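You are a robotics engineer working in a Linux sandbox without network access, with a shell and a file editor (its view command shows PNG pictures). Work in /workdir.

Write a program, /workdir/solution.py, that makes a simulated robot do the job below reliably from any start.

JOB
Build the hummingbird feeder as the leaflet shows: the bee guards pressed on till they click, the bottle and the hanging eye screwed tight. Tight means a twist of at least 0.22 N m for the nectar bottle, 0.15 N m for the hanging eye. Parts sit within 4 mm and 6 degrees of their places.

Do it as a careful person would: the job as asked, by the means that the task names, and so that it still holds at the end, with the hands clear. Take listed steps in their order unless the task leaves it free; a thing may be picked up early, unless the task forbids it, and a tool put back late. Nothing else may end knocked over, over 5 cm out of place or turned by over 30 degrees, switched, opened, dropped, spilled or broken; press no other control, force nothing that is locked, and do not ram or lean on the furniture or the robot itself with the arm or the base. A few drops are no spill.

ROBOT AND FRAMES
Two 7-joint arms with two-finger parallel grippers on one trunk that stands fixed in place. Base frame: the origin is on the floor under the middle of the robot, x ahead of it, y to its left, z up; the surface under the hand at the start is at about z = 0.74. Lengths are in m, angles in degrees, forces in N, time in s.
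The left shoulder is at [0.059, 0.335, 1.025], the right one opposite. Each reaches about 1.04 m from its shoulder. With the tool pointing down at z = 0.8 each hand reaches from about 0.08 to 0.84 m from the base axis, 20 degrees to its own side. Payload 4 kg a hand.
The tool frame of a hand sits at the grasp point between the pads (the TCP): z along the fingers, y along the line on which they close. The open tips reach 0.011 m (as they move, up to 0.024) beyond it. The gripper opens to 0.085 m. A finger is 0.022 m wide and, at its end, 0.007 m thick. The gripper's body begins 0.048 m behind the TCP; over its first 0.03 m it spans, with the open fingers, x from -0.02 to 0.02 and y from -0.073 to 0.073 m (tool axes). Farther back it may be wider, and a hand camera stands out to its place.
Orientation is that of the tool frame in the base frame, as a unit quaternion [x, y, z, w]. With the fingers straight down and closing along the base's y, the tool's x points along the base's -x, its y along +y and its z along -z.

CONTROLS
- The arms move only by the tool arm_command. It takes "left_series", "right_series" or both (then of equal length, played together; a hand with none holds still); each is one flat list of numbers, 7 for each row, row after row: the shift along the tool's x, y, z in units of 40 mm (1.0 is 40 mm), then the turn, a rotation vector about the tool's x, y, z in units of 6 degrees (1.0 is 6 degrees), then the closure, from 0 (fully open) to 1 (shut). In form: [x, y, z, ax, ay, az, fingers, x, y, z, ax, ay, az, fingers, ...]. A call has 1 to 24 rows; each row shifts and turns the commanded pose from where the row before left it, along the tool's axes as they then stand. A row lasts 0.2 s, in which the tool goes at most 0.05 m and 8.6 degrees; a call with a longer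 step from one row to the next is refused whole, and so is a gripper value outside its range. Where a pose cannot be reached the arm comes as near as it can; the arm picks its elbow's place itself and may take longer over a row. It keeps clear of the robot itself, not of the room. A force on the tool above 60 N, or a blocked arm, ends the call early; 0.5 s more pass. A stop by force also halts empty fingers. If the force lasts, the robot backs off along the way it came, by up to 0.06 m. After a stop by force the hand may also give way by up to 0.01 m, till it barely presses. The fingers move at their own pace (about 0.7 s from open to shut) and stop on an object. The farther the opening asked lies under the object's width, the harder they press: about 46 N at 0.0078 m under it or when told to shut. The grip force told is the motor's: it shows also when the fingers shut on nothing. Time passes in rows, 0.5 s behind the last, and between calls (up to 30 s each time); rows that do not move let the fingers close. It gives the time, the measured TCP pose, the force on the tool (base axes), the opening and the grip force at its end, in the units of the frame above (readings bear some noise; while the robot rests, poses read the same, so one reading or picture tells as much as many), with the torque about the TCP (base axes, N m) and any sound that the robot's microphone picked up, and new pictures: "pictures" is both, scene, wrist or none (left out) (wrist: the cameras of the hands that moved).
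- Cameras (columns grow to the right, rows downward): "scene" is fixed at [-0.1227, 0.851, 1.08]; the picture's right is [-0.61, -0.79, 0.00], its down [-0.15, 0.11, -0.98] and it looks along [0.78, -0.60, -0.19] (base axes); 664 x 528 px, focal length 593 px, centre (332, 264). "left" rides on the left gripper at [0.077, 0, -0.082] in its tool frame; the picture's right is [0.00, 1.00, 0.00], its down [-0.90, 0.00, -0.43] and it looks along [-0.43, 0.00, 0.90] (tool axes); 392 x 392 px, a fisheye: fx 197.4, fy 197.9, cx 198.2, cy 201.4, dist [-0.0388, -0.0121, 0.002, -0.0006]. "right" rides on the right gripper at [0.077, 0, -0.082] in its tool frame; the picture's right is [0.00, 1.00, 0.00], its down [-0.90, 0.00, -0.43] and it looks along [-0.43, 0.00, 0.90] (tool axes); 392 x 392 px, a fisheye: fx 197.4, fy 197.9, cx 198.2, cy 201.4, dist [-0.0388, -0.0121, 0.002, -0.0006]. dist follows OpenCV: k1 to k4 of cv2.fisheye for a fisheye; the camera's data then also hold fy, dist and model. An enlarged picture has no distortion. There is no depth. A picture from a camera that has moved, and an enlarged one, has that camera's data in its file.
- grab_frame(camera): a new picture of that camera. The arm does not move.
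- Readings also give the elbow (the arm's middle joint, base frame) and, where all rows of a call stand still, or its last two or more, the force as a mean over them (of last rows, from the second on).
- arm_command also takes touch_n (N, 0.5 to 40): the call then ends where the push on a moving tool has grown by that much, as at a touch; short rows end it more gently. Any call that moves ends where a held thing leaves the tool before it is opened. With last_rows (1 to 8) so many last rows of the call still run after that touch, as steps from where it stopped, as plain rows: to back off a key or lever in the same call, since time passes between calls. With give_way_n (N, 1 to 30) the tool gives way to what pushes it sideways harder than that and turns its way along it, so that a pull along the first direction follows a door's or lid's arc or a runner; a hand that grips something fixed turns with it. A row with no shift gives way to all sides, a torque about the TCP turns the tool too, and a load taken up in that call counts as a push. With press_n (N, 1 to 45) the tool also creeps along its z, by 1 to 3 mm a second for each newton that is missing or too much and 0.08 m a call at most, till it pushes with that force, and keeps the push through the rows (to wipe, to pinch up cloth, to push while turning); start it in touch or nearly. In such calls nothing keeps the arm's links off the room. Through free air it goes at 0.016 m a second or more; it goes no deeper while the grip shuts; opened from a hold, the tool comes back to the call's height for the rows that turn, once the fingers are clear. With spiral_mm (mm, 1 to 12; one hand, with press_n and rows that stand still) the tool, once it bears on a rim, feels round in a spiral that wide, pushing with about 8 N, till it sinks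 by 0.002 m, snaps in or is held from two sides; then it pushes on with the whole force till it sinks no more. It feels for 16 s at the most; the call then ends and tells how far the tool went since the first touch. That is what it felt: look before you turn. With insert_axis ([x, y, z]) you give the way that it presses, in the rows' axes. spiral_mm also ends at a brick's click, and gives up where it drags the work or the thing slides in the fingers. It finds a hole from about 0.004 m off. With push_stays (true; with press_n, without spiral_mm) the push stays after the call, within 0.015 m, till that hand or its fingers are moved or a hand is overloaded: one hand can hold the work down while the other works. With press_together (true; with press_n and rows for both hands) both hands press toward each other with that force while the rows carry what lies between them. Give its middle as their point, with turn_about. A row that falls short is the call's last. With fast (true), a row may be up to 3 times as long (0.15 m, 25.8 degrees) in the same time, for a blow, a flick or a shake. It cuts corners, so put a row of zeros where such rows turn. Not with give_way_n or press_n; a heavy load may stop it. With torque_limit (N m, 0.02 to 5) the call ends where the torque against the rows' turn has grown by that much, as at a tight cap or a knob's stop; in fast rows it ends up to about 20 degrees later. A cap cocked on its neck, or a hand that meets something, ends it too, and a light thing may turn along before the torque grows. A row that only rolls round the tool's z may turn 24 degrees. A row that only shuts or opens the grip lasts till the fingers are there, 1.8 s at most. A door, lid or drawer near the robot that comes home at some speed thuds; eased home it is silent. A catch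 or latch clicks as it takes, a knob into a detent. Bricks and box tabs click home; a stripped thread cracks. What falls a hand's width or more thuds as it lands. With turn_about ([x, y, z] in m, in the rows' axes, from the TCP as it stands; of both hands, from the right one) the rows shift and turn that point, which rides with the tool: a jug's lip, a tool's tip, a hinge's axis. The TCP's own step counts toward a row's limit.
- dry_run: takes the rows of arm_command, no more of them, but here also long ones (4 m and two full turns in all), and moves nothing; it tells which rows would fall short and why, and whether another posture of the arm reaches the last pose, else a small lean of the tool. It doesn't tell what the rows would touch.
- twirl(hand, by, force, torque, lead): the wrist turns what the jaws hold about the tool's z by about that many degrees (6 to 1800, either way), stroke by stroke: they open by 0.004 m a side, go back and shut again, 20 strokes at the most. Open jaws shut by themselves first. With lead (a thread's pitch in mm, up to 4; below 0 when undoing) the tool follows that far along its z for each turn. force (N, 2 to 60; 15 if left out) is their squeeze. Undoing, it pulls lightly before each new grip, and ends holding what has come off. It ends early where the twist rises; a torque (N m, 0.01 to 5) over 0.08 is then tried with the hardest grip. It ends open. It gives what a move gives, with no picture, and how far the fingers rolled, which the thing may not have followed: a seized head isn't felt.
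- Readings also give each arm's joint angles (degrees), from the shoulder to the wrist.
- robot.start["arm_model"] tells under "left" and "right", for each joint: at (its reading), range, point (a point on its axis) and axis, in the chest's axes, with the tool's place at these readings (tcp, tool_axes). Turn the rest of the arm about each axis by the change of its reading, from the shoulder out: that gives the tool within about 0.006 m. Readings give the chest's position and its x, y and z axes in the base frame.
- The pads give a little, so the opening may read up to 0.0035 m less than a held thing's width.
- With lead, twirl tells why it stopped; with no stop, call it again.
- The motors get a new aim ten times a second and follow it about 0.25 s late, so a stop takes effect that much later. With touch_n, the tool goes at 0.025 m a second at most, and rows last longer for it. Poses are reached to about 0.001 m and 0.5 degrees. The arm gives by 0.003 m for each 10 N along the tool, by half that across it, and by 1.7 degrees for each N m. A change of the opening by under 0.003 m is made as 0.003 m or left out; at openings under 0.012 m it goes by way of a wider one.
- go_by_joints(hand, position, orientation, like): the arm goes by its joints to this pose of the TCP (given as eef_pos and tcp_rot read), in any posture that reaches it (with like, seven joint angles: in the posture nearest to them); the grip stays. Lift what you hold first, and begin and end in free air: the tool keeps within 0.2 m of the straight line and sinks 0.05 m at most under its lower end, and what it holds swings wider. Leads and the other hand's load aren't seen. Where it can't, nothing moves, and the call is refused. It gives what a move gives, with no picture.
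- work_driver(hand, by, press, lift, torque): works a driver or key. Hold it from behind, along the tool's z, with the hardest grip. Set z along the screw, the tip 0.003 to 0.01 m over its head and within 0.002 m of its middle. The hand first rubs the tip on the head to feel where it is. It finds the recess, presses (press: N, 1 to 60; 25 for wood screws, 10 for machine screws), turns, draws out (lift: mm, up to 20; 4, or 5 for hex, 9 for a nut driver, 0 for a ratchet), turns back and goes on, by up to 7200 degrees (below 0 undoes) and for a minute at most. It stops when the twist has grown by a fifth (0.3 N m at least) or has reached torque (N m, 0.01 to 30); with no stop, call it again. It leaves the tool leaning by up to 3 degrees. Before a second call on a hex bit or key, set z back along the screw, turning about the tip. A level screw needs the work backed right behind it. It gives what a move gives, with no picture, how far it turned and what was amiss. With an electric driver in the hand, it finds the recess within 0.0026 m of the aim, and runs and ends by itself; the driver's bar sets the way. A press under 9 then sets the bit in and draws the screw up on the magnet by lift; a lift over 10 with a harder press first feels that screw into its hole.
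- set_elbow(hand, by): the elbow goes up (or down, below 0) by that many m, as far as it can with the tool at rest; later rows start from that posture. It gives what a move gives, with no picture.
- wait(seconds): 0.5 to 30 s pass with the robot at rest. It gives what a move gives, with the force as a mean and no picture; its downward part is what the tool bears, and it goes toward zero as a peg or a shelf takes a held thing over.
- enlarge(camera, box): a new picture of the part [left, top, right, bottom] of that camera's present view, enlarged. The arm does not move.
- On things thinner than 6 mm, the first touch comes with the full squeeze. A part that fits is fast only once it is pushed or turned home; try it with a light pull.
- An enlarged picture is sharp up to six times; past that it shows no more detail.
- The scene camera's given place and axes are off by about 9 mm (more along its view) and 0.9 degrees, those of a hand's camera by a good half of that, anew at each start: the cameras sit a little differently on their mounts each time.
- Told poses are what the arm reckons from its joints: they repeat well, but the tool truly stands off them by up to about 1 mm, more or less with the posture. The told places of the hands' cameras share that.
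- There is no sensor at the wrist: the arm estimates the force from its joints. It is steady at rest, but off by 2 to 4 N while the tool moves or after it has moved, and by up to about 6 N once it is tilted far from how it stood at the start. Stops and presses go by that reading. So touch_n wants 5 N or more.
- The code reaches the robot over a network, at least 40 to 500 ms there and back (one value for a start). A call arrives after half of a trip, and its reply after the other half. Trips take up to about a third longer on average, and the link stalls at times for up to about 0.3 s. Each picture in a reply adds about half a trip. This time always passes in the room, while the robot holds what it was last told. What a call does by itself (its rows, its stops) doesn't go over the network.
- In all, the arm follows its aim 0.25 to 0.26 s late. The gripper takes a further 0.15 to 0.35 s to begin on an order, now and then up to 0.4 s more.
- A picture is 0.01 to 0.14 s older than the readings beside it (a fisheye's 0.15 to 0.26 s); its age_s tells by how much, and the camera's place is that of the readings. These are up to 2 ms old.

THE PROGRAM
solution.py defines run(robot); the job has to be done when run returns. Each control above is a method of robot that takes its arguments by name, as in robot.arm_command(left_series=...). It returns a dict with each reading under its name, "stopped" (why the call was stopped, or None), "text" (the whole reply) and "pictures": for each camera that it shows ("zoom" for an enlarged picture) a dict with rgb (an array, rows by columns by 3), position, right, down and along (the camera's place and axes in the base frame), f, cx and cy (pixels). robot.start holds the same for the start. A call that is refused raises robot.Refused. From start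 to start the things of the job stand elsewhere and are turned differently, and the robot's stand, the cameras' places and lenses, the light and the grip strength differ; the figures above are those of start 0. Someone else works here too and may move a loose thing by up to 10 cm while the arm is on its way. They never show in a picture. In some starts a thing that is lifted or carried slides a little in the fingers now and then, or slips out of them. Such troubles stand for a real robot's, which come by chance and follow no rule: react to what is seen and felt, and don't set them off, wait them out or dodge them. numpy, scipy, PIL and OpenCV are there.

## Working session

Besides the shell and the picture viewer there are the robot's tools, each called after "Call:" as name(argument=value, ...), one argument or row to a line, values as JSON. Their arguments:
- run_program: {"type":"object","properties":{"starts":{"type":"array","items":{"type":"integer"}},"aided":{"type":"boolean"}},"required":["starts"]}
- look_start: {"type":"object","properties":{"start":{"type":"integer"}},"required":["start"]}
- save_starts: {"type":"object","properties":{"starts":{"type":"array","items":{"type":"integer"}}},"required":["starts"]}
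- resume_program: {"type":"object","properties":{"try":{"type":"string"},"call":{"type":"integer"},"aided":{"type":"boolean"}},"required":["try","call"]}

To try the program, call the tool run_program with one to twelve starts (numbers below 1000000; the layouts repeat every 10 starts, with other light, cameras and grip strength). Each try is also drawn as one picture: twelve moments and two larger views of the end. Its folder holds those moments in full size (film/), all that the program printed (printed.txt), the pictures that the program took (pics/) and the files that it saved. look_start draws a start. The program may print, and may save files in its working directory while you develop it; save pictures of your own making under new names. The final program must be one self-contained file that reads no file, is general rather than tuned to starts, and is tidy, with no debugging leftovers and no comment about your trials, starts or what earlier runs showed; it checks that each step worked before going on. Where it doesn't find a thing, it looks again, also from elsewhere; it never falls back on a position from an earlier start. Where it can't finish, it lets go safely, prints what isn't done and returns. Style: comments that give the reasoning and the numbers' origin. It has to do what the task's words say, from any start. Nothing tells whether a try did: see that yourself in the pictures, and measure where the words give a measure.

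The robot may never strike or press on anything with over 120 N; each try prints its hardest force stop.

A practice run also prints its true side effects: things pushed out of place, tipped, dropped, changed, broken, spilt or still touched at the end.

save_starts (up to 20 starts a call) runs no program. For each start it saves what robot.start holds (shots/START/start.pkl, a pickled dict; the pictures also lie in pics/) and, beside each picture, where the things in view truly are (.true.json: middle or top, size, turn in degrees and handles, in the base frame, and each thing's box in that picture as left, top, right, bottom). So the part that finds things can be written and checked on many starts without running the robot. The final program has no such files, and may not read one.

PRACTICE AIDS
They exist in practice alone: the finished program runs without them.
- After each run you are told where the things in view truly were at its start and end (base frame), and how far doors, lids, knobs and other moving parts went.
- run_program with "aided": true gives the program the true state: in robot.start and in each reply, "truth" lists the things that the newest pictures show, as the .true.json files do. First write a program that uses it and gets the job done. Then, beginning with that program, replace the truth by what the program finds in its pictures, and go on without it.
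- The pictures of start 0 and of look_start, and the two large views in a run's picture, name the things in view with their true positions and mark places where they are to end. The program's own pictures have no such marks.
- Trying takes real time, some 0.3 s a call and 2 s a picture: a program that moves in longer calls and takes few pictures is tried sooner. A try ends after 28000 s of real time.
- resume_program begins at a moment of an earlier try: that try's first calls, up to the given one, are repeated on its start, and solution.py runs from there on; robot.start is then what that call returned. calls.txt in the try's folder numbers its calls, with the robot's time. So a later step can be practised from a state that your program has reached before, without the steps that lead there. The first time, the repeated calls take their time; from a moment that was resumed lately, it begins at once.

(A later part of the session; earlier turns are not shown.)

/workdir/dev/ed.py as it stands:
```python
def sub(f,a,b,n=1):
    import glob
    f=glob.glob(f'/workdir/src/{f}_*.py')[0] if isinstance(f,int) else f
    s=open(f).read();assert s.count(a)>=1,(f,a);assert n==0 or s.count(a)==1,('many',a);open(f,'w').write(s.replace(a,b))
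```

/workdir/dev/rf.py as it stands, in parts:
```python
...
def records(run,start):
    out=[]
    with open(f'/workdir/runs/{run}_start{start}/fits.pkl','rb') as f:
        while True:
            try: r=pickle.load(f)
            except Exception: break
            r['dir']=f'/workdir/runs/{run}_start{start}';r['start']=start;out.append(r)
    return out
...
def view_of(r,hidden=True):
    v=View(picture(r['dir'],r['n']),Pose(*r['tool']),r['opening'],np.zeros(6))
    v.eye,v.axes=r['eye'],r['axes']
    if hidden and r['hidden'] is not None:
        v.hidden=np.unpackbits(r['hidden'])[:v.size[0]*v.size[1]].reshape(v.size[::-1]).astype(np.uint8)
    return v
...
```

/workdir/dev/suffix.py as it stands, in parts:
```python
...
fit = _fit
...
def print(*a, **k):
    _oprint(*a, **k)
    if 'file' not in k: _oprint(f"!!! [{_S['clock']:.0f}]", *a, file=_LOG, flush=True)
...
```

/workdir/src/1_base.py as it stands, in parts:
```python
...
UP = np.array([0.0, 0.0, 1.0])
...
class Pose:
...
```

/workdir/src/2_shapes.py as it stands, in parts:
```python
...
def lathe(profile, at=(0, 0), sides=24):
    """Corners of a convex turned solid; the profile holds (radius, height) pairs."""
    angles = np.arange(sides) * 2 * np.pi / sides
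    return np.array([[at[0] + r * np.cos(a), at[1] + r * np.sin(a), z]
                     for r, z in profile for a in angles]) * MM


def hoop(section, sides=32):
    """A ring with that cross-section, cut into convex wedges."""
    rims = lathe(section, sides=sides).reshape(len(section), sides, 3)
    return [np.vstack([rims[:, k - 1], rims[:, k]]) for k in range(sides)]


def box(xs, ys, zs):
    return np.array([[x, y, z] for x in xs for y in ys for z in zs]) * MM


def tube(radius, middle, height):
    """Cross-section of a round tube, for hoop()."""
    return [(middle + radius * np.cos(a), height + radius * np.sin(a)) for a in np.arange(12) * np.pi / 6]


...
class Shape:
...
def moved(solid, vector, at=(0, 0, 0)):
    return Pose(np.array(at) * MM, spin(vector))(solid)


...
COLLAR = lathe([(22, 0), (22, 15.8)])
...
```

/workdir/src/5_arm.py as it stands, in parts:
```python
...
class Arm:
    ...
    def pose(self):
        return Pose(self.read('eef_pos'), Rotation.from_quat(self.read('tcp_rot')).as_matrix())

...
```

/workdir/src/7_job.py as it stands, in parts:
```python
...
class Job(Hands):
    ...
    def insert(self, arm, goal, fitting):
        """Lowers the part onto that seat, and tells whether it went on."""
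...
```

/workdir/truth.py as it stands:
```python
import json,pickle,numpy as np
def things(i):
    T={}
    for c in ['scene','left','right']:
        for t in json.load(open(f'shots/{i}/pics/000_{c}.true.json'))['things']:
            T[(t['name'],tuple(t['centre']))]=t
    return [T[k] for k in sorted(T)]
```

```bash
cd /workdir; cat dev/ed.py; cat dev/build.sh; cat dev/t_bot.py; cat dev/rf.py; cat dev/t_ring.py; cat dev/suffix.py
```

```text
def sub(f,a,b,n=1):
    import glob
    f=glob.glob(f'/workdir/src/{f}_*.py')[0] if isinstance(f,int) else f
    s=open(f).read();assert s.count(a)>=1,(f,a);assert n==0 or s.count(a)==1,('many',a);open(f,'w').write(s.replace(a,b))
#!/bin/bash
cd /workdir; cat src/[1-7]_*.py > solution.py; [ "$1" != final ] && cat dev/suffix.py $2 >> solution.py; python3 -m py_compile solution.py && wc -l solution.py
import sys;sys.path.insert(0,'/workdir/dev')
from rf import *
R=[]
for s in range(50,58):
    rr=[r for r in records('012',s) if r['shape']=='BOTTLE' and r['chain'].endswith('confirm')]
    R+=rr[:4]
V=[view_of(r) for r in R];P=[Pose(*r['pose']) for r in R]
def bottle(cr=22,c0=0,c1=15.8,wr=29,shade=False,cc=True):
    col=lathe([(cr,c0),(cr,c1)]);k=wr/29
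    wall=lambda k:lathe([(12.7,15.8),(29*k,43.6),(29*k,107.6),(27*k,112),(20.5,115)],sides=32)
    d={'red':[col],'clear':[col,wall(k)] if cc else [wall(k)],'yellow':[lathe([(3,115),(3,145)],sides=12)]}
    if shade: d['shade']=[col,wall(1)]
    return Shape(d)
def test(name,sh):
    F=[fit(v,sh,q,0.004) for v,q in zip(V,P)]
    e=[np.linalg.norm((f.pose(sh.middle)-true_of(r)['centre'])[:2])*1e3 for f,r in zip(F,R)]
    off=[fit(v,sh,q+0.06*level(azimuth(q.axis)+90*k),0.01).support for v,q in zip(V[::2],P[::2]) for k in (1,-1)]
    print(name,'mean',np.mean([f.support for f in F]).round(2),'min',np.sort([f.support for f in F])[:3].round(2),'err',np.mean(e).round(1),np.max(e).round(1),'absent',np.max(off).round(2))
    return F
if __name__=='__main__':
    test('old',bottle())
    for cr in (21.5,21,20.5): test(f'cr{cr}',bottle(cr))
    for c0,c1 in ((0.7,15.8),(0,15),(0.7,15),(1.4,15)): test(f'c{c0},{c1}',bottle(21,c0,c1))
    for wr in (28,27,26,25): test(f'wr{wr}',bottle(21,0.7,15,wr))
    test('shade',bottle(21,0.7,15,29,True));test('shade27',bottle(21,0.7,15,27,True))
"""Replay tools for the fits of real runs."""
import sys,glob,json,pickle,os,time
from PIL import Image
exec(''.join(open(f).read() for f in sorted(glob.glob('/workdir/src/[1234]_*.py'))))
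def records(run,start):
    out=[]
    with open(f'/workdir/runs/{run}_start{start}/fits.pkl','rb') as f:
        while True:
            try: r=pickle.load(f)
            except Exception: break
            r['dir']=f'/workdir/runs/{run}_start{start}';r['start']=start;out.append(r)
    return out
@lru_cache
def index(d):
    calls=[int(l.split()[0]) for l in open(d+'/calls.txt') if l.split()[-1] in ('enlarge','grab_frame')]
    files=sorted((x for x in glob.glob(d+'/pics/*.png') if '/000_' not in x),key=lambda x:int(os.path.basename(x).split('_')[0]))
    assert len(calls)==len(files),(len(calls),len(files))
    return dict(zip(calls,files))
def picture(d,n):
    f=index(d)[n]
    j=json.load(open(f[:-4]+'.json'));j['rgb']=np.array(Image.open(f).convert('RGB'))
    for k in ('position','right','down','along'): j[k]=np.array(j[k])
    return j
def view_of(r,hidden=True):
    v=View(picture(r['dir'],r['n']),Pose(*r['tool']),r['opening'],np.zeros(6))
    v.eye,v.axes=r['eye'],r['axes']
    if hidden and r['hidden'] is not None:
        v.hidden=np.unpackbits(r['hidden'])[:v.size[0]*v.size[1]].reshape(v.size[::-1]).astype(np.uint8)
    return v
def draw(v,items,k=1.5,text=''):
    im=cv2.resize(v.picture['rgb'],None,fx=k,fy=k,interpolation=cv2.INTER_CUBIC)
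    hid=cv2.resize(v.hidden,im.shape[1::-1],interpolation=cv2.INTER_NEAREST)
    cs,_=cv2.findContours(hid,cv2.RETR_LIST,cv2.CHAIN_APPROX_NONE);cv2.drawContours(im,cs,-1,(255,0,255),1)
    for shape,pose in items:
        for c in outline(v,shape,pose,4.0):
            off,w=find_edges(v,c,2.0)
            for u,o,ww in zip(c.pixels,off,w):
                col=(0,255,255) if abs(o)<1.5 and ww>0.5 else (0,0,255) if ww<0.5 else (255,128,0)
                cv2.circle(im,tuple(int(x) for x in (u+0.5)*k*16-8),14,col,-1,cv2.LINE_AA,4)
    cv2.putText(im,text,(4,18),0,0.5,(255,255,255),1)
    return im
def sheet(ims,cols,out='/tmp/m1.png',w=None):
    w=w or max(i.shape[1] for i in ims)
    ims=[cv2.resize(i,(w,w),interpolation=cv2.INTER_AREA) for i in ims]
    while len(ims)%cols: ims.append(np.zeros_like(ims[0]))
    Image.fromarray(np.vstack([np.hstack(ims[i:i+cols]) for i in range(0,len(ims),cols)])).save(out)
TRUE={'BASE':'feeder base','POSTS':'feeder base','NECK':'feeder base','STUD':'nectar bottle','RING':'perch ring','GASKET':'gasket','FLOWER':'feeder flower','GUARD':'bee guard','CAP':'nectar bottle','BOTTLE':'nectar bottle','MOAT':'ant moat','EYE':'hanging eye'}
def true_of(r,point=None,name=None):
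    T=[t for t in r['truth'] or [] if t['name']==(name or TRUE.get(r['shape']))]
    p=Pose(*r['pose']).p if point is None else point
    return min(T,key=lambda t:apart(np.array(t['centre']),p)) if T else None
if __name__=='__main__':
    # rf.py run cols w start:n[:SHAPE] ...
    ims=[];cache={}
    for a in sys.argv[4:]:
        s,n,*sh=a.split(':')
        if s not in cache: cache[s]=records(sys.argv[1],s)
        R=[r for r in cache[s] if r['n']==int(n) and (not sh or r['shape']==sh[0])]
        if not R:
            ims.append(picture(f'/workdir/runs/{sys.argv[1]}_start{s}',int(n))['rgb']);continue
        r=max(R,key=lambda r:r['support'])
        ims.append(draw(view_of(r),[(globals()[r['shape']],Pose(*r['pose']))],text=f"{a} {r['shape']} {r['support']:.2f}"))
    sheet(ims,int(sys.argv[2]),w=int(sys.argv[3]))
import sys;sys.path.insert(0,'/workdir/dev')
from rf import *
from scipy.optimize import least_squares
def ring(p):
    r1,z1,ri,ro,za,zb,sw,sa,sb=p
    return Shape({'green': [lathe([(r1, 0), (r1, z1)], sides=48)] + hoop([(ri,za),(ro,za),(ro,zb),(ri,zb)], 40)
              + [moved(box((70, 97), (-sw, sw), (sa, sb)), UP * 72 * k) for k in range(5)]}, period=72)
R=[]
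for s in range(50,58):
    rr=[r for r in records('012',s) if r['shape']=='RING' and r['hidden'] is not None and 'locate' in r['chain'] and r['seen']>380]
    R+=rr[::max(1,len(rr)//3)][:3]
V=[view_of(r) for r in R];P=[Pose(*r['pose']) for r in R]
p=np.array([72.7,14,95.5,102,3,13,4,4,10.])
for it in range(4):
    sh=ring(p);F=[fit(v,sh,q,0.002) for v,q in zip(V,P)];P=[f.pose for f in F]
    print(p.round(2),np.mean([f.support for f in F]).round(3),np.min([f.support for f in F]).round(3))
    A=[];b=[]
    for f in F:
        e=f.edges;pts=e.points/MM;rad=np.hypot(*pts[:,:2].T);m=e.miss(f.pose)
        u=np.c_[pts[:,:2]/rad[:,None],0*rad]
        def d(vec): return (m-Edges(e.view,e.points+vec*MM,e.pixels,e.normals,e.weight).miss(f.pose))
        dr,dz=d(u),d(UP+0*u)
        hub=np.abs(rad-p[0])<0.3;i=np.abs(rad-p[2])<0.35;o=np.abs(rad-p[3])<0.35;rim=i|o;sp=~(hub|rim)
        az=np.degrees(np.arctan2(pts[:,1],pts[:,0]));a0=np.round(az/72)*72;t=np.c_[-np.sin(np.radians(a0)),np.cos(np.radians(a0)),0*az]*np.sign(az-a0)[:,None]
        J=np.c_[dr*hub,dz*hub*pts[:,2]/p[1],dr*i,dr*o,dz*rim*(pts[:,2]<8),dz*rim*(pts[:,2]>8),d(t)*sp,dz*sp*(pts[:,2]<7),dz*sp*(pts[:,2]>7)]
        w=e.weight/(1+(m/1.5)**2);A.append(J*w[:,None]);b.append(m*w)
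    A=np.vstack(A);b=np.concatenate(b)
    p+=np.linalg.solve(A.T@A+np.eye(9)*3,A.T@b)


# ======================= development logging (not part of the final program)
import sys as _sys, pickle as _pickle, traceback as _tb, time as _time
_LOG = open('log.txt', 'w')
_REC = open('fits.pkl', 'wb')
_S = dict(n=0, truth=[], clock=0, cpu=_time.process_time())
def _say(*a): print(*a, file=_LOG, flush=True)
def _chain(skip=2):
    names = [f.name for f in _tb.extract_stack()[:-skip]]
    names = names[names.index('build') + 1:] if 'build' in names else names[-3:]
    return '>'.join(n for n in names if n not in ('play', 'call', '_call', '<listcomp>', '_fit', 'picture', '_wrapped'))
def _f(x, k=1, d=1): return ','.join(f'{v * k:.{d}f}' for v in np.ravel(x))
_ocall = Link.call
def _call(self, control, **a):
    cpu = _time.process_time() - _S['cpu']
    try:
        r = _ocall(self, control, **a)
    except Trouble as e:
        _say('REFUSED', _chain(), e); raise
    _S['n'] += 1
    if r.get('truth'): _S['truth'] = r['truth']
    slow = f' cpu={cpu:.1f}' if cpu > 1 else ''
    if 'clock' in r:
        h = a.get('hand') or ('left' if 'left_series' in a else 'right'); o = 'left' if h == 'right' else 'right'
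        _S['clock'] = r['clock']
        extra = [l[:110] for l in r['text'].split('\n') if not l.startswith(('clock', 'left_', 'right_', 'chest')) and 'joints allow' not in l and 'stops so far' not in l and 'as much as was asked' not in l]
        R = Rotation.from_quat(r[h + '_tcp_rot']).as_matrix()
        other = f" | oF={_f(r[o + '_wrist_force'])} oT={_f(r[o + '_torque'], 1, 2)} ow={r[o + '_opening'] * 1e3:.1f}" if r[o + '_finger_force'] > 4 else ''
        _say(f"#{_S['n']} [{r['clock']:.0f}] {_chain()} {h[0]} n={len(a.get(h + '_series', [])) // 7} p={_f(r[h + '_eef_pos'], 1e3)} yaw={azimuth(R[:, 0]):.0f} tilt={np.degrees(np.arctan2(R[2, 0], -R[2, 2])):.1f} F={_f(r[h + '_wrist_force'])} T={_f(r[h + '_torque'], 1, 2)} w={r[h + '_opening'] * 1e3:.1f} gf={r[h + '_finger_force']:.0f} q={_f(r[h + '_joint angles'], 1, 0)}{other}{slow}",
             'TOUCH' if r['stopped'] and 'as much as' in r['stopped'] else '', extra or '')
    elif control == 'dry_run':
        if 'fall short' in r['text']: _say(f"#{_S['n']} {_chain()} DRY {r['text'][:260]!r}")
    elif slow: _say(f"#{_S['n']} {_chain()} {control}{slow}")
    for p in r.get('pictures', {}).values():
        p['n'] = _S['n']; p['truth'] = r.get('truth')
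    _S['cpu'] = _time.process_time()
    return r
Link.call = _call
_NAMES = {id(v): k for k, v in list(globals().items()) if isinstance(v, Shape)}
_TRUE = {'BASE': 'feeder base', 'POSTS': 'feeder base', 'NECK': 'feeder base', 'STUD': 'nectar bottle', 'RING': 'perch ring', 'GASKET': 'gasket', 'FLOWER': 'feeder flower', 'GUARD': 'bee guard', 'CAP': 'nectar bottle', 'BOTTLE': 'nectar bottle', 'MOAT': 'ant moat', 'EYE': 'hanging eye'}
def _near(name, point, truth):
    T = [t for t in truth or [] if t['name'] == name]
    return min(T, key=lambda t: apart(t['centre'], point)) if T else None
_ofit = fit
def _fit(view, shape, guess, reach, *a, **k):
    f = _ofit(view, shape, guess, reach, *a, **k)
    ch = _chain()
    name = _NAMES[id(shape)]
    _pickle.dump(dict(n=view.picture.get('n'), chain=ch, shape=name, guess=(guess.p, guess.R), pose=(f.pose.p, f.pose.R), reach=reach, args=a, kw=k, support=f.support, seen=f.seen,
                      tool=(view.tool.p, view.tool.R), opening=view.opening, eye=view.eye, axes=view.axes, hidden=np.packbits(view.hidden > 0) if 'recognise' not in ch else None, truth=view.picture.get('truth') if 'recognise' not in ch else None), _REC)
    if 'recognise' not in ch:
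        _REC.flush()
        c = f.pose(shape.middle); t = _near(_TRUE.get(name), c, view.picture.get('truth'))
        tr = f" TRUE d={_f(c - t['centre'], 1e3)} z={t['centre'][2]} tilt={t['tilt']} dyaw={nearest(f.pose.yaw - t['yaw'] + 18, 0, 72):.0f}" if t else ''
        _say(f"   fit@{view.picture.get('n')} {ch.split('>')[-1]} {name} s={f.support:.2f} n={f.seen} c={_f(c, 1e3)} lean={f.pose.lean:.0f} yaw={f.pose.yaw:.1f} moved={_f(f.pose.p - guess.p, 1e3)}{' fish' if view.lens is not None else ''}{tr}")
    return f
fit = _fit
def _wrap(cls, name, after):
    old = getattr(cls, name)
    def _wrapped(self, *a, **k):
        r = old(self, *a, **k); after(self, r, *a); return r
    setattr(cls, name, _wrapped)
def _parts(room): return ' '.join(f"{p.kind.name.split()[-1][:3]}({_f(p.middle[:2], 1e3, 0)}{'' if p.pose.lean < 20 else '/%.0f' % p.pose.lean}{'' if p.floor < TABLE + 0.005 else '^'})" for p in room.loose())
_wrap(Hands, 'calibrate', lambda s, r, arm: _say('   MOUNT', arm.name, _f(arm.mount * [1e3, 1e3, 1e3, 1, 1, 1], 1, 2)))
_wrap(Hands, 'survey', lambda s, r: _say('   PARTS', len(s.room.parts), _parts(s.room)))
_wrap(Hands, 'recover', lambda s, r: _say('   PARTS', len(s.room.parts), _parts(s.room)))
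_wrap(Planner, 'choose', lambda s, g, *a: g and _say(f"   plan {g.arm.name[0]} {g.part.kind.name} at {_f(g.part.middle, 1e3, 0)} style={g.style[:3]} side={g.tool.yaw:.0f} cost={g.cost:.2f} -> {'seat' if g.seat else 'table'} {_f(g.goal.p, 1e3, 0) if g.goal else ''}"))
_oprint = print
def print(*a, **k):
    _oprint(*a, **k)
    if 'file' not in k: _oprint(f"!!! [{_S['clock']:.0f}]", *a, file=_LOG, flush=True)
def _state(job):
    P = lambda x: None if x is None else (x.p, x.R)
    return dict(parts=[(p.kind.name, P(p.pose), p.sharpness, P(p.seat), p.wound, p.done) for p in job.room.parts], wood=np.packbits(job.room.wood), paper=np.packbits(job.room.paper),
                arms={a.name: (a.mount, a.asked, P(a.goal)) for a in (job.left, job.right)})
def _step(name):
    old = getattr(Job, name)
    def step(self):
        _say(f"=== {name} after call {_S['n']} at {_S['clock']:.0f} s")
        _pickle.dump(_state(self), open(f"state_{_S['n']:04d}_{name}.pkl", 'wb'))
        return old(self)
    step.__name__ = name
    setattr(Job, name, step)
for _n in ('fit_ring', 'fit_gasket', 'fit_flower', 'fit_guard', 'fit_bottle', 'fit_moat', 'fit_eye'): _step(_n)
_orun = run
def run(robot):
    try:
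        _orun(robot)
    except Exception:
        _say(_tb.format_exc()); raise
    finally:
        _REC.flush()
```

```bash
cd /workdir; cat dev/mock.py; cat dev/mk.sh; cat dev/t_plan.py; cat dev/st.py
```

```text
"""Kinematic stand-in for the robot, to shake out bugs offline."""
import sys,glob,time,os,traceback
sys.path[:0]=['/workdir']
import truth
SRC=''.join(open(f).read() for f in sorted(glob.glob('/workdir/src/[1-7]_*.py')))
open(f'/tmp/sol_{os.getpid()}.py','w').write(SRC)
exec(compile(SRC,f'/tmp/sol_{os.getpid()}.py','exec'))
from scipy.spatial import ConvexHull
from PIL import Image
cv2.setNumThreads(1)
COL={'red':(190,35,32),'yellow':(225,165,30),'green':(50,110,70),'white':(215,205,186),'black':(22,22,22),'clear':(165,122,105)}
KN={'feeder flower':FLOWER_KIND,**{k.name:k for k in KINDS}}
EQ={}
def eqs(shape):
    if id(shape) not in EQ:
        sol=shape.pieces
        if shape is RING: sol=hoop([(66.5,0),(72.7,0),(72.7,14),(66.5,14)],40)+sol[1:]
        EQ[id(shape)]=[(np.unique(ConvexHull(s).equations.round(5),axis=0),s.min(0),s.max(0)) for s in sol]
    return EQ[id(shape)]
def depth(t,P):
    Q=t.pose.inverse()(P);out=np.full(len(P),-1.)
    m=np.linalg.norm(Q-t.kind.shape.middle,axis=1)<t.kind.shape.radius+1e-3
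    if not m.any(): return out
    for E,lo,hi in eqs(t.kind.shape):
        k=m&np.all((Q>lo)&(Q<hi),axis=1)
        if k.any(): out[k]=np.maximum(out[k],-(Q[k]@E[:,:3].T+E[:,3]).max(1))
    return out
class T:
    def __init__(s,kind,pose): s.kind,s.pose,s.seat,s.wound,s.click,s.excess=kind,pose,None,0,False,0
    @property
    def middle(s): return s.pose(s.kind.shape.middle)
class H: pass
class Mock:
    class Refused(Exception): pass
    def __init__(s,n,trouble=0):
        s.rng=np.random.default_rng(n);s.n=n;s.things=[];s.clock=0;s.cpu=0;s.npic=0;s.ncall=0;s.trouble=trouble;s.rowtime=0
        for t in truth.things(n%10):
            if t['name'] not in KN: continue
            k=KN[t['name']];c=np.array(t['centre'])
            if any(o.kind is k and apart(o.middle,c)<0.004 for o in s.things): continue
            lean=k.leans[0];yaw=t['yaw']+(180 if k is BOTTLE_KIND else -90 if k is EYE_KIND else -18)
            s.things.append(T(k,k.shape.resting(c,TABLE,lean,yaw)))
        s.base=[t for t in s.things if t.kind is BASE_KIND][0];s.base.seat=Pose(np.zeros(3))
        s.h={}
        for name,y in(('left',0.186),('right',-0.188)):
            h=s.h[name]=H();h.name=name;h.cmd=h.pose=Pose(np.array([0.51,y,1.02]),aim(180));h.w=0.0852;h.f=0;h.held=None;h.F=np.zeros(3);h.T=np.zeros(3)
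            h.err=np.r_[s.rng.normal(0,0.004,3),s.rng.normal(0,0.4,3)]
            h.model=Arm.__new__(Arm);h.model.side=1 if name=='left' else -1;h.model.shoulder=np.array([0.059,0.335*h.model.side,1.025]);h.j7=145.
        s.sounds=[];s.warned=set();s.start=s.reply();s.start['pictures']={n:s.render(n) for n in s.h};s.t0=time.process_time()
    def say(s,*a): print(f'   [{s.clock:.0f}] MOCK',*a)
    def enter(s): d=time.process_time()-s.t0;s.cpu+=d;s.clock+=d+0.25;s.ncall+=1
    def leave(s,r): s.t0=time.process_time();return r
    def reply(s,stopped=None,text=''):
        r={'clock':s.clock,'stopped':stopped,'text':text+(stopped or '')+''.join('\nheard: '+x for x in s.sounds),'pictures':{}};s.sounds=[]
        for n,h in s.h.items():
            r.update({n+'_eef_pos':h.pose.p.round(4).tolist(),n+'_tcp_rot':Rotation.from_matrix(h.pose.R).as_quat().round(3).tolist(),n+'_opening':h.w,n+'_finger_force':h.f,
              n+'_wrist_force':(h.F+s.rng.normal(0,1,3)).tolist(),n+'_torque':(h.T+s.rng.normal(0,0.1,3)).tolist(),n+'_joint angles':[0]*6+[h.j7]})
        return r
    def render(s,name,bx=None):
        h=s.h[name];A=(h.pose.R@np.array([[0,1,0],[-0.9026,0,-0.4305],[-0.4305,0,0.9026]]).T).T
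        pic=dict(position=h.pose([0.077,0,-0.082]),right=A[0],down=A[1],along=A[2],f=197.4,fy=197.9,cx=198.2,cy=201.4,dist=np.array([-0.0388,-0.0121,0.002,-0.0006]),model='fisheye',rgb=np.zeros((392,392,3),np.uint8))
        if bx is not None:
            if min(bx)<0 or max(bx)>392: raise s.Refused(f'box {bx}')
            l,t,r,b=bx;P=(np.array([[l,(t+b)/2],[r,(t+b)/2],[(l+r)/2,t],[(l+r)/2,b]],float)-[198.2,201.4])/[197.4,197.9]
            U=cv2.fisheye.undistortPoints(P[None],np.eye(3),pic['dist'])[0];f=392/max(U[1,0]-U[0,0],U[3,1]-U[2,1])
            pic.update(f=f,cx=196-f*(U[0,0]+U[1,0])/2,cy=196-f*(U[2,1]+U[3,1])/2);[pic.pop(k) for k in('fy','dist','model')]
        v=View(pic,h.pose,h.w,h.err);im=np.full((392,392,3),(105,108,115),np.uint8)
        def fill(P,c):
            if ((P-v.eye)@v.axes[2]).min()<0.004 and v.lens is None: return
            cv2.fillConvexPoly(im,cv2.convexHull(np.clip(v.project(P)*16,-1e5,1e5).astype(np.int32)),[int(x) for x in c],cv2.LINE_8,4)
        for x in np.arange(0.45,1.2,0.075):
            for y in np.arange(-0.6,0.9,0.075): fill(np.array([[x+a,y+b,TABLE] for a in(0,0.076) for b in(0,0.076)]),(170,138,85))
        for y in np.arange(0.1,0.4,0.05):
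            for k in range(4): fill(np.array([[0.94+0.03*(k+a),y+b,TABLE+0.065*(k+a)] for a in(0,1.02) for b in(0,0.051)]),(225,218,200))
        items=[]
        for t in s.things:
            if np.linalg.norm(v.project(t.middle)-196)>300+t.kind.shape.radius*v.scale(t.middle): continue
            for c,sol in t.kind.shape.solids.items():
                for k,q in enumerate(sol):
                    if c=='clear' and k==0 or c=='shade': continue
                    P=t.pose(q);z=P[:,2].max()
                    if t.kind is RING_KIND and t.seat is None and z>0.77 and k==0:
                        items+=[(z,t.pose(w),COL[c]) for w in hoop([(66.5,0),(72.7,0),(72.7,14),(66.5,14)],40)];continue
                    if t.kind is GASKET_KIND and t.seat is not None: z=0.7705
                    items.append((z,P,COL[c]))
            if t.kind is BOTTLE_KIND and t.pose.lean<20: items.append((t.pose.p[2]+0.1151,t.pose(CAP.corners),COL['red']))
            if t.pose.lean<20:
                cr=t.kind.shape.creases
                for k,(x,y,z,r) in enumerate(cr):
                    f=[1.25,0.7,1.2][sum(1 for o in cr[:k] if o[:2]==(x,y))%3] if t.kind is not FLOWER_KIND else 0.6
                    items.append((t.pose.p[2]+z*MM+1e-3+1e-5*(k+1),t.pose(lathe([(r,z)],(x,y),32)),np.clip(np.array(list(COL[t.kind.colour]))*f,0,255)))
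        for o in s.h.values():
            for r in hand_boxes(o.w)[:6]+([] if o is h else hand_boxes(o.w)[6:]+WRIST_BOXES): P=o.pose(box(*r));items.append((P[:,2].max(),P,(45,45,45)))
        for z,P,c in sorted(items,key=lambda e:e[0]): fill(P,c)
        pic['rgb']=np.clip(cv2.GaussianBlur(im,(0,0),0.7)+s.rng.normal(0,2,im.shape),0,255).astype(np.uint8);s.last=pic['rgb'];s.npic+=1;s.clock+=0.12
        return pic
    def grab_frame(s,camera): s.enter();return s.leave({'text':'','stopped':None,'pictures':{camera:s.render(camera)}})
    def enlarge(s,camera,box): s.enter();return s.leave({'text':'','stopped':None,'pictures':{'zoom':s.render(camera,box)}})
    def parse(s,k):
        name='left' if 'left_series' in k else 'right';rows=np.array(k[name+'_series']).reshape(-1,7)
        if not 1<=len(rows)<=24: raise s.Refused('row count')
        return s.h[name],rows
    def ok(s,h,pose,j7):
        w,j5,j6,j=h.model.posture(pose);j=nearest(j*h.model.side,j7)
        return np.linalg.norm(w-h.model.shoulder)<0.733 and abs(j6)<117 and abs(j)<175,j
    def dry_run(s,**k):
        s.enter();h,rows=s.parse(k);p=h.cmd;j=h.j7;text=''
        for r in rows:
            p=p@Pose(r[:3]*0.04,spin(r[3:6]*6));good,j=s.ok(h,p,j)
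            if not good: text='would fall short'
        return s.leave({'text':text,'stopped':None,'pictures':{}})
    def go_by_joints(s,hand,position,orientation,like):
        s.enter();h=s.h[hand];p=Pose(np.array(position),Rotation.from_quat(orientation).as_matrix());good,h.j7=s.ok(h,p,like[6])
        if not good: raise s.Refused('no posture')
        h.cmd=p;s.put(h,p);s.clock+=4;return s.leave(s.reply())
    def put(s,h,p):
        h.pose=p;t=h.held
        if t and t.seat is None: t.pose=p@h.rel
    def setbase(s,p):
        s.base.pose=p
        for t in s.things:
            if t.seat is not None: t.pose=p@t.seat
    def spigot(s,t,pose):
        """(seat, sideways error, height of foot in mm) of the nearest seat."""
        places=[POST_CIRCLE*level(72*k) for k in range(5)] if t.kind.count==5 else [np.zeros(3)]
        q=s.base.pose.inverse()@pose;pl=min(places,key=lambda x:apart(x,q.p))
        return Pose(pl,spin(UP*q.yaw)),apart(pl,q.p)/MM,q.p[2]/MM
    TOL={'perch ring':2.5,'gasket':2.5,'flower':1.2,'bee guard':1.0,'nectar bottle':2.0,'ant moat':1.2,'hanging eye':1.2}
    def floor(s,t):
        f=t.kind.fitting
        if t.kind is GUARD_KIND: return 44.5 if t.click else 45.5
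        if t.kind in THREADS: th=THREADS[t.kind];return f.seat+max(0,th.angle+10-t.wound)/360*th.pitch/MM
        return f.seat
    def blocked(s,h,p):
        """How far the pose must be raised, and by what."""
        P=p(hand_points(round(h.w/MM)));t=h.held;up=max(0,TABLE-P[:,2].min());why='table' if up else None
        skip=[t];loadP=None
        if t and t.seat is None:
            pose=p@h.rel;loadP=pose(t.kind.shape.corners[::3]);seat,off,z=s.spigot(t,pose);f=t.kind.fitting
            if pose.lean<10 and off<8:
                fl=s.floor(t) if off<s.TOL[t.kind.name] or getattr(t,'inside',0) else f.top
                t.inside=z<f.top-1 and fl!=f.top
                if z<fl: return (fl-z)*MM,'seat' if fl!=f.top else f'rim {off:.1f}'
                loadP=None
            elif loadP[:,2].min()<TABLE-3e-4: return TABLE-loadP[:,2].min(),'table'
        for o in s.things:
            if o is not t and np.linalg.norm(o.middle-p.p)<0.36:
                d=depth(o,P).max()
                if d>0.0005 and d>up: up,why=d,'hand in '+o.kind.name
                if loadP is not None:
                    d=depth(o,loadP).max()
                    if d>0.0005 and d>up: up,why=d,'load in '+o.kind.name
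        o=s.h['left' if h.name=='right' else 'right']
        if np.linalg.norm(o.pose.p-p.p)<0.45:
            Q=o.pose.inverse()(P)/MM
            for r in hand_boxes(o.w)+WRIST_BOXES:
                r=np.array(r)
                if np.all((Q>r[:,0])&(Q<r[:,1]),axis=1).any(): up,why=0.001,'other hand'
        if ((P[:,0]-0.94>(P[:,2]-TABLE)*0.46)&(P[:,1]>0.1)&(P[:,1]<0.4)&(P[:,2]<1.0)).any(): up,why=0.001,'leaflet'
        return up,why
    def fingers(s,h,w):
        if w>h.w+1e-4:
            if h.held: s.release(h)
            h.w,h.f=w,0;return
        if h.held or w>h.w-1e-4: return
        z=fingertip(h.w);G=np.stack(np.meshgrid(np.linspace(-0.011,0.011,12),np.arange(-h.w/2,h.w/2,0.0003),z-np.linspace(0,0.03,16)),-1).reshape(-1,3);best=None
        for t in s.things:
            if np.linalg.norm(t.middle-h.pose.p)<t.kind.shape.radius+0.05:
                for zz in range(2):
                    G2=G+UP*(fingertip(h.w if not zz else max(w,np.ptp(y)))-z);y=G2[depth(t,h.pose(G2))>0,1]
                    if not len(y): break
                if len(y) and (best is None or np.ptp(y)>np.ptp(best[1])): best=t,y
        if best is None or np.ptp(best[1])<w: h.w=w;h.f=25*(w==0);return
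        t,y=best;h.w=float(np.ptp(y));h.f=35;h.held=t;shift=-h.pose.R[:,1]*(y.max()+y.min())/2*FLAT
        if t.seat is None: t.pose=t.pose+shift
        elif not s.other(h).held and t.kind not in(FLOWER_KIND,MOAT_KIND): s.setbase(s.base.pose+shift)
        if t.kind in(FLOWER_KIND,MOAT_KIND,RING_KIND,GASKET_KIND) or t.kind is GUARD_KIND and not t.click: t.seat=None;t.inside=True
        h.rel=h.pose.inverse()@t.pose;s.say(h.name,'takes',t.kind.name,f'w={h.w/MM:.1f} shift={np.linalg.norm(shift)/MM:.1f}',t.middle.round(3),f'tilt {180-h.pose.lean:.0f} j7 {h.j7:.0f}') if t.wound==0 else 0
    def other(s,h): return s.h['left' if h.name=='right' else 'right']
    def release(s,h):
        t=h.held;h.held=None;h.T=np.zeros(3)
        if t.seat is not None: return
        seat,off,z=s.spigot(t,t.pose)
        if t.pose.lean<10 and (off<s.TOL[t.kind.name] or getattr(t,'inside',0) and off<8) and z<t.kind.fitting.top+3:
            t.seat=seat+UP*s.floor(t)*MM;s.setbase(s.base.pose);s.say('mounted',t.kind.name,f'off {off:.2f} z {z:.1f} yaw {nearest(seat.yaw,0,72):.1f}');return
        fall=t.pose(t.kind.shape.corners)[:,2].min()-TABLE;lean=min(t.kind.leans,key=lambda l:abs(l-t.pose.lean));t.inside=False
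        s.say(h.name,'puts',t.kind.name,t.middle.round(3),f'fall {fall/MM:.1f} lean {t.pose.lean:.0f}')
        t.pose=t.kind.shape.resting(t.middle,TABLE,lean,azimuth(t.pose.axis) if lean else t.pose.yaw)
        if any(o is not t and apart(o.middle,t.middle)<0.7*(o.kind.shape.radius+t.kind.shape.radius) for o in s.things) and fall>0.01: s.shove(t,0.16)
    def shove(s,t,far=0.1):
        for _ in range(200):
            d=level(s.rng.uniform(0,360))*s.rng.uniform(0.04,far);c=t.middle+d
            if 0.5<c[0]<0.9 and all(o is t or (t is s.base and o.seat is not None) or apart(o.middle,c)>o.kind.shape.radius+t.kind.shape.radius+0.005 for o in s.things):
                if t is s.base: s.setbase(t.pose+d)
                else: t.pose=t.pose+d
                s.say('MOVED',t.kind.name,d.round(3));return
    def arm_command(s,touch_n=None,**k):
        s.enter();h,rows=s.parse(k);stopped=None;text='';p0=h.cmd
        for i,r in enumerate(rows):
            if np.linalg.norm(r[:3])*0.04>0.0501 or np.linalg.norm(r[3:6])*6>(24.01 if np.abs(r[3:5]).max()<1e-6 else 8.61) or not 0<=r[6]<=1: raise s.Refused(f'row {r}')
        for i,r in enumerate(rows):
            w=(1-r[6])*0.0855
            if abs(w-getattr(h,'ask',0.0855))>1e-4: h.ask=w;s.fingers(h,w);s.clock+=0.7*(not r[:6].any())
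            n=int(np.linalg.norm(r[:3])*0.04/0.001)+1 if touch_n else 1;s.clock+=max(0.2,np.linalg.norm(r[:3])*0.04/0.025*bool(touch_n));a=h.cmd
            for q in range(1,n+1):
                p=a@Pose(r[:3]*0.04*q/n,spin(r[3:6]*6*q/n));good,j7=s.ok(h,p,h.j7);t=h.held
                if not good: text='out of reach';s.say('OUT OF REACH',h.name,j7);break
                h.j7=j7;h.cmd=p;h.F=np.zeros(3)
                if t and t.seat is not None:
                    o=s.other(h);turn=-turn_of(p.R@h.pose.R.T)[2]
                    if t.kind in THREADS and h.name=='left' and p.lean>172 and np.linalg.norm((p.p-h.pose.p)*FLAT)<0.002:
                        th=THREADS[t.kind];free=min(turn,max(0,th.angle+10-t.wound)) if turn>0 else 0;t.wound+=free;rest=turn-free
                        t.seat=Pose(UP*s.floor(t)*MM,spin(-UP*free)@t.seat.R)
                        if o.held: t.excess+=rest;tq=t.excess/(75 if t.kind is BOTTLE_KIND else 25);h.T=UP*tq;o.T=-UP*tq;t.tight=max(getattr(t,'tight',0),tq);s.setbase(s.base.pose)
                        else: s.setbase(s.base.pose.turned(-UP*rest,s.base.pose.p))
                        dz=(t.pose@h.rel.inverse()).p[2]-p.p[2];h.F=UP*dz*1400;h.pose=p+UP*dz
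                    elif t.kind is GUARD_KIND and h.name=='left':
                        dz=max(0,(t.pose@h.rel.inverse()).p[2]-p.p[2]);h.F=UP*dz*1400;h.pose=p+UP*dz
                    else: s.setbase(s.base.pose+(p.p-h.pose.p)*FLAT);h.pose=p
                    continue
                up,why=s.blocked(h,p)
                if why and why.startswith('hand in') and h.w<0.002 and 'guard' in why: up,why=max(0,TABLE+0.0605-(p.p[2]-fingertip(0))),'top'
                if why in('seat','top'):
                    h.F=UP*up*1400;g=t if why=='seat' else min(s.things,key=lambda o:apart(o.middle,p.p)+(o.kind is not GUARD_KIND))
                    if g.kind is GUARD_KIND and not g.click and h.F[2]>s.rng.uniform(22,50 if s.trouble else 30): g.click=True;s.sounds.append('snap')
                if why and (touch_n or why in('seat','top')):
                    s.put(h,p+UP*up)
                    if why=='seat' and (t.kind in THREADS or t.click): t.seat=s.spigot(t,t.pose)[0]+UP*s.floor(t)*MM;s.say('engaged',t.kind.name,f'off {s.spigot(t,t.pose)[1]:.2f}');s.setbase(s.base.pose)
                    if touch_n:
                        h.cmd=h.pose;h.F=UP*3;stopped="the commanded pose now lies on the row's line"
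                        if why not in('seat','table'): s.say('touch',why)
                        break
                else:
                    if why and (why,s.ncall) not in s.warned and up>0.001: s.warned.add((why,s.ncall));s.say('COLLISION',h.name,why,f'{up/MM:.1f}',p.p.round(3),[f.name for f in traceback.extract_stack()[3:-3]])
                    s.put(h,p)
            if s.trouble and h.held and h.held.seat is None and len(rows)>5 and not touch_n and h.pose.p[2]>0.8 and s.rng.random()<0.004*s.trouble:
                if s.rng.random()<0.5: s.say('SLIP');s.release(h);h.w=h.ask;h.f=0;h.cmd=h.pose;stopped='the held thing left the tool'
                else: s.say('SLIDE');h.rel=h.rel+np.array([s.rng.normal(0,0.002),0,s.rng.uniform(0,0.002)])
            if stopped or text: break
        if text: h.cmd=h.pose
        if s.trouble and len(rows)>7 and not h.held and not s.other(h).held and h.w<0.083 and s.rng.random()<0.08*s.trouble:
            t=min(s.things,key=lambda o:apart(o.middle,h.pose.p))
            if h.pose.p[2]>t.middle[2]+0.045 and (t.seat is None or t is s.base): s.shove(t)
        s.clock+=0.5;return s.leave(s.reply(stopped,text))
if __name__=='__main__':
    for n in map(int,sys.argv[2:]):
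        m=Mock(n,float(sys.argv[1]));t0=time.time();print('=== start',n)
        try: run(m)
        except Exception: traceback.print_exc(file=sys.stdout);Image.fromarray(m.last).save('/tmp/last.png')
        print(f'=== {n}: clock {m.clock:.0f} cpu {m.cpu:.0f} calls {m.ncall} pics {m.npic} real {time.time()-t0:.0f}; mounted',sum(t.seat is not None for t in m.things),'clicks',sum(t.click for t in m.things),'tight',[round(t.tight,2) for t in m.things if hasattr(t,'tight')],flush=True)
    os.remove(f'/tmp/sol_{os.getpid()}.py')
#!/bin/bash
# mk.sh trouble starts...
cd /workdir; export OMP_NUM_THREADS=1 OPENBLAS_NUM_THREADS=1; t=$1; shift
printf '%s\n' "$@" | xargs -P 2 -I{} sh -c "timeout 280 python3 dev/mock.py $t {} > /tmp/mock_{}.txt 2>&1"
for n in "$@"; do cat /tmp/mock_$n.txt | grep -v -E "mounted (flower|perch|gasket|ant)|engaged|left takes (flower|bee|gasket|perch|ant|feeder)|right takes bee guard.*0.792|hand in (gasket|feeder base)$|takes (nectar|hanging).*tilt 0 " | uniq | cut -c1-200; done
import sys;sys.path.insert(0,'/workdir/dev')
import mock as M
from mock import *
m=Mock(0);j=Job(m);j.survey();R=j.room;P=j.plan
def setup(rng,kind):
    c=np.array([0.059,0.335,0])+level(rng.uniform(-18,-4))*rng.uniform(0.575,0.65);c[2]=TABLE
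    b=Part(BASE_KIND,Pose(c,spin(UP*rng.uniform(0,72))),seat=Pose(np.zeros(3)));R.parts=[b]
    for k in (RING_KIND,GASKET_KIND,FLOWER_KIND,GUARD_KIND,BOTTLE_KIND,MOAT_KIND,EYE_KIND):
        if k is kind: break
        for s in P.free_seats(k): R.parts.append(Part(k,b.pose@s,seat=s))
    for k in (kind,)+((MOAT_KIND,EYE_KIND) if kind is BOTTLE_KIND else ()):
        while 1:
            p=np.array([rng.uniform(0.49,0.88),rng.uniform(-0.38,0.33),TABLE])
            if all(apart(p,o.middle)>o.kind.shape.radius+k.shape.radius+0.005 for o in R.parts) and min(apart(p,a.shoulder) for a in(j.left,j.right))<0.86: break
        R.parts.append(Part(k,k.shape.resting(p,TABLE,k.leans[0],rng.uniform(0,360))))
    return R.one(kind)
kind={'eye':EYE_KIND,'bottle':BOTTLE_KIND,'moat':MOAT_KIND}[sys.argv[1]]
for n in range(int(sys.argv[2]),int(sys.argv[3])):
    rng=np.random.default_rng(n);p=setup(rng,kind);out=f'{n} {p.middle[:2].round(2)} az{azimuth(p.pose.axis):.0f}:'
    for _ in range(6):
        t0=time.process_time();g=P.next_move([p]);dt=time.process_time()-t0
        if g is None: out+=f' FAIL({dt:.1f}s)';break
        out+=f' | {g.arm.name[0]} t{g.style[0]} b{g.style[1]} c{g.cost:.1f} ({dt:.1f}s)'
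        if g.seat is not None: break
        lean=min(kind.leans,key=lambda l:abs(l-g.goal.lean));yaw=azimuth(g.goal.axis) if lean else g.goal.yaw
        p.pose=kind.shape.resting(g.goal(kind.shape.middle),TABLE,lean,yaw);out+=f' -> {p.middle[:2].round(2)} {lean} az{yaw:.0f}'
    print(out,flush=True)
e=EYE.resting(UP,TABLE,105);print(e(UP*0.028),e(UP*0.0046))
"""Loads a saved state of a real run into a Job on the mock robot."""
import sys;sys.path.insert(0,'/workdir/dev')
from mock import *
import pickle,glob
def load_state(run,start,n):
    f=glob.glob(f'/workdir/runs/{run}_start{start}/state_{n:04d}_*.pkl')[0];S=pickle.load(open(f,'rb'))
    j=Job(Mock(start%10));R=j.room;K={k.name:k for k in KINDS};P=lambda x:None if x is None else Pose(*x)
    R.parts=[Part(K[n],P(p),sh,P(se),w,d) for n,p,sh,se,w,d in S['parts']]
    sh=R.wood.shape;R.wood=np.unpackbits(S['wood'])[:sh[0]*sh[1]].reshape(sh)>0;R.paper=np.unpackbits(S['paper'])[:sh[0]*sh[1]].reshape(sh)>0
    class V:
        smooth=np.zeros((4,4,3))
        def project(s,p): return np.zeros(p.shape[:-1]+(2,))
        def sees(s,p): return np.zeros(p.shape[:-1],bool)
        def tint(s,c): return np.zeros((4,4))
    R.chart(V())
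    for a in (j.left,j.right): a.goal=P(S['arms'][a.name][2])
    return j
def top_view(j,out='/tmp/m1.png',tools=()):
    R=j.room;h=R.relief(0,R.parts);im=np.dstack([R.top*90,np.clip((h-TABLE)*2500,0,255),(h>TABLE+0.001)*120]).astype(np.uint8)
    for t in tools: im[R.cells(t)]=255
    from PIL import Image
    Image.fromarray(cv2.resize(im[::-1,::-1],None,fx=2,fy=2,interpolation=cv2.INTER_NEAREST)).save(out)
```

```bash
cd /workdir; export OMP_NUM_THREADS=1 OPENBLAS_NUM_THREADS=1; cat > /tmp/e1.py <<'EOF'
import sys;sys.path.insert(0,'/workdir/dev')
from ed import sub
sub(2,"""RING = Shape({'green': [lathe([(72.7, 0), (72.7, 14)], sides=48)] + hoop(tube(3.8, 97.8, 8), 40)
              + [moved(box((70, 97), (-4, 4), (4, 10)), UP * 72 * k) for k in range(5)]}, period=72)""",
"""RING = Shape({'green': [lathe([(73, 0), (73, 13)], sides=48)]
              + hoop([(95.35, 7.3), (101.7, 7.3), (101.7, 11.3), (95.35, 11.3)], 40)
              + [moved(box((70, 97), (-4.3, 4.3), (7.4, 10.6)), UP * 72 * k) for k in range(5)]}, period=72)""")
sub(2,"NECK = Shape({}, [(0, 0, 50, 10.9), (0, 0, 50, 8.2)])","NECK = Shape({}, [(0, 0, 50, 11.6), (0, 0, 50, 8.8)])")
sub(2,"""COLLAR = lathe([(22, 0), (22, 15.8)])
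BOTTLE = Shape({'red': [COLLAR],
                'clear': [COLLAR, lathe([(12.7, 15.8), (29, 43.6), (29, 107.6), (27, 112), (20.5, 115)], sides=32)],
                'yellow': [lathe([(3, 115), (3, 145)], sides=12)]})""",
"""COLLAR = lathe([(21.2, 0), (21.2, 15)])
WALL = lathe([(12.7, 15.8), (29, 43.6), (29, 107.6), (27, 112), (20.5, 115)], sides=32)
BOTTLE = Shape({'red': [COLLAR], 'clear': [COLLAR, WALL * [28 / 29, 28 / 29, 1]], 'shade': [COLLAR, WALL],
                'yellow': [lathe([(3, 115), (3, 145)], sides=12)]})""")
EOF
python3 /tmp/e1.py
cat > dev/t_neck.py <<'EOF'
import sys;sys.path.insert(0,'/workdir/dev')
from rf import *
R=[]
for s in range(50,58):
    R+=[r for r in records('012',s) if r['shape']=='NECK']
V=[view_of(r) for r in R]
for radii in ((10.9,8.2),(11.3,8.5),(11.6,8.8),(11.9,9.0),(11.6,8.4),(12,8.4),(11.6,),(8.6,)):
    sh=Shape({},[(0,0,50,r) for r in radii])
    F=[fit(v,sh,Pose(*r['guess']),r['reach']) for v,r in zip(V,R)]
    d=[np.linalg.norm(f.pose.p-r['guess'][0])*1e3 for f,r in zip(F,R)]
    print(radii,'sup',np.mean([f.support for f in F]).round(2),' '.join(f'{f.support:.2f}/{x:.1f}' for f,x in zip(F,d)))
print([(r['start'],r['n']) for r in R])
EOF
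python3 dev/t_neck.py
```

```text
(10.9, 8.2) sup 0.62 0.67/1.2 0.64/2.2 0.61/0.7 0.62/0.9 0.65/1.9 0.60/0.9 0.49/2.5 0.56/1.1 0.55/1.5 0.59/1.1 0.67/2.0 0.64/1.8 0.62/1.2 0.61/3.2 0.74/2.8
(11.3, 8.5) sup 0.76 0.72/1.2 0.78/2.1 0.84/1.1 0.76/0.9 0.88/1.6 0.56/0.5 0.95/1.3 0.68/1.4 0.75/3.2 0.74/2.9 0.77/2.0 0.73/1.5 0.60/1.3 0.82/3.2 0.80/2.4
(11.6, 8.8) sup 0.98 1.00/1.2 1.00/2.1 1.00/1.0 0.91/0.8 1.00/1.6 0.97/0.5 1.00/1.3 0.96/1.7 1.00/3.2 1.00/2.8 0.96/2.4 0.99/1.5 0.96/1.3 1.00/3.2 0.90/2.0
(11.9, 9.0) sup 0.84 0.82/1.4 0.83/2.3 0.74/1.3 0.62/0.8 0.92/1.7 0.76/0.5 0.94/1.4 0.80/1.7 0.87/3.3 0.87/3.0 0.93/2.7 0.99/1.5 0.74/1.3 1.00/3.3 0.82/2.0
(11.6, 8.4) sup 0.81 0.79/1.2 0.80/2.1 0.76/1.0 0.69/0.5 0.71/1.6 0.69/0.5 0.99/1.3 0.74/1.7 0.97/3.2 0.96/2.8 0.89/2.4 0.78/1.5 0.73/1.3 0.78/3.2 0.78/1.7
(12, 8.4) sup 0.75 0.73/0.7 0.86/2.6 0.79/0.5 0.66/0.4 0.76/1.9 0.64/0.6 0.82/1.8 0.65/1.2 0.81/3.7 0.78/3.4 0.84/2.5 0.81/1.9 0.65/1.6 0.72/3.7 0.80/2.0
(11.6,) sup 0.96 1.00/1.2 1.00/2.1 1.00/1.0 0.79/0.8 1.00/1.6 0.92/0.5 1.00/1.3 0.92/1.7 1.00/3.2 1.00/2.8 0.98/2.4 1.00/1.5 0.93/1.3 1.00/3.2 0.85/2.0
(8.6,) sup 0.9 0.89/1.1 0.87/1.8 0.94/1.0 0.96/0.8 0.96/1.6 1.00/0.5 0.93/1.4 0.79/1.7 0.95/3.6 1.00/3.2 0.94/2.0 0.87/1.8 0.97/1.3 0.89/3.2 0.56/2.0
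[(50, 123), (50, 444), (51, 132), (52, 171), (52, 445), (53, 164), (53, 466), (54, 133), (54, 502), (54, 513), (55, 130), (55, 459), (56, 103), (56, 437), (57, 191)]
```

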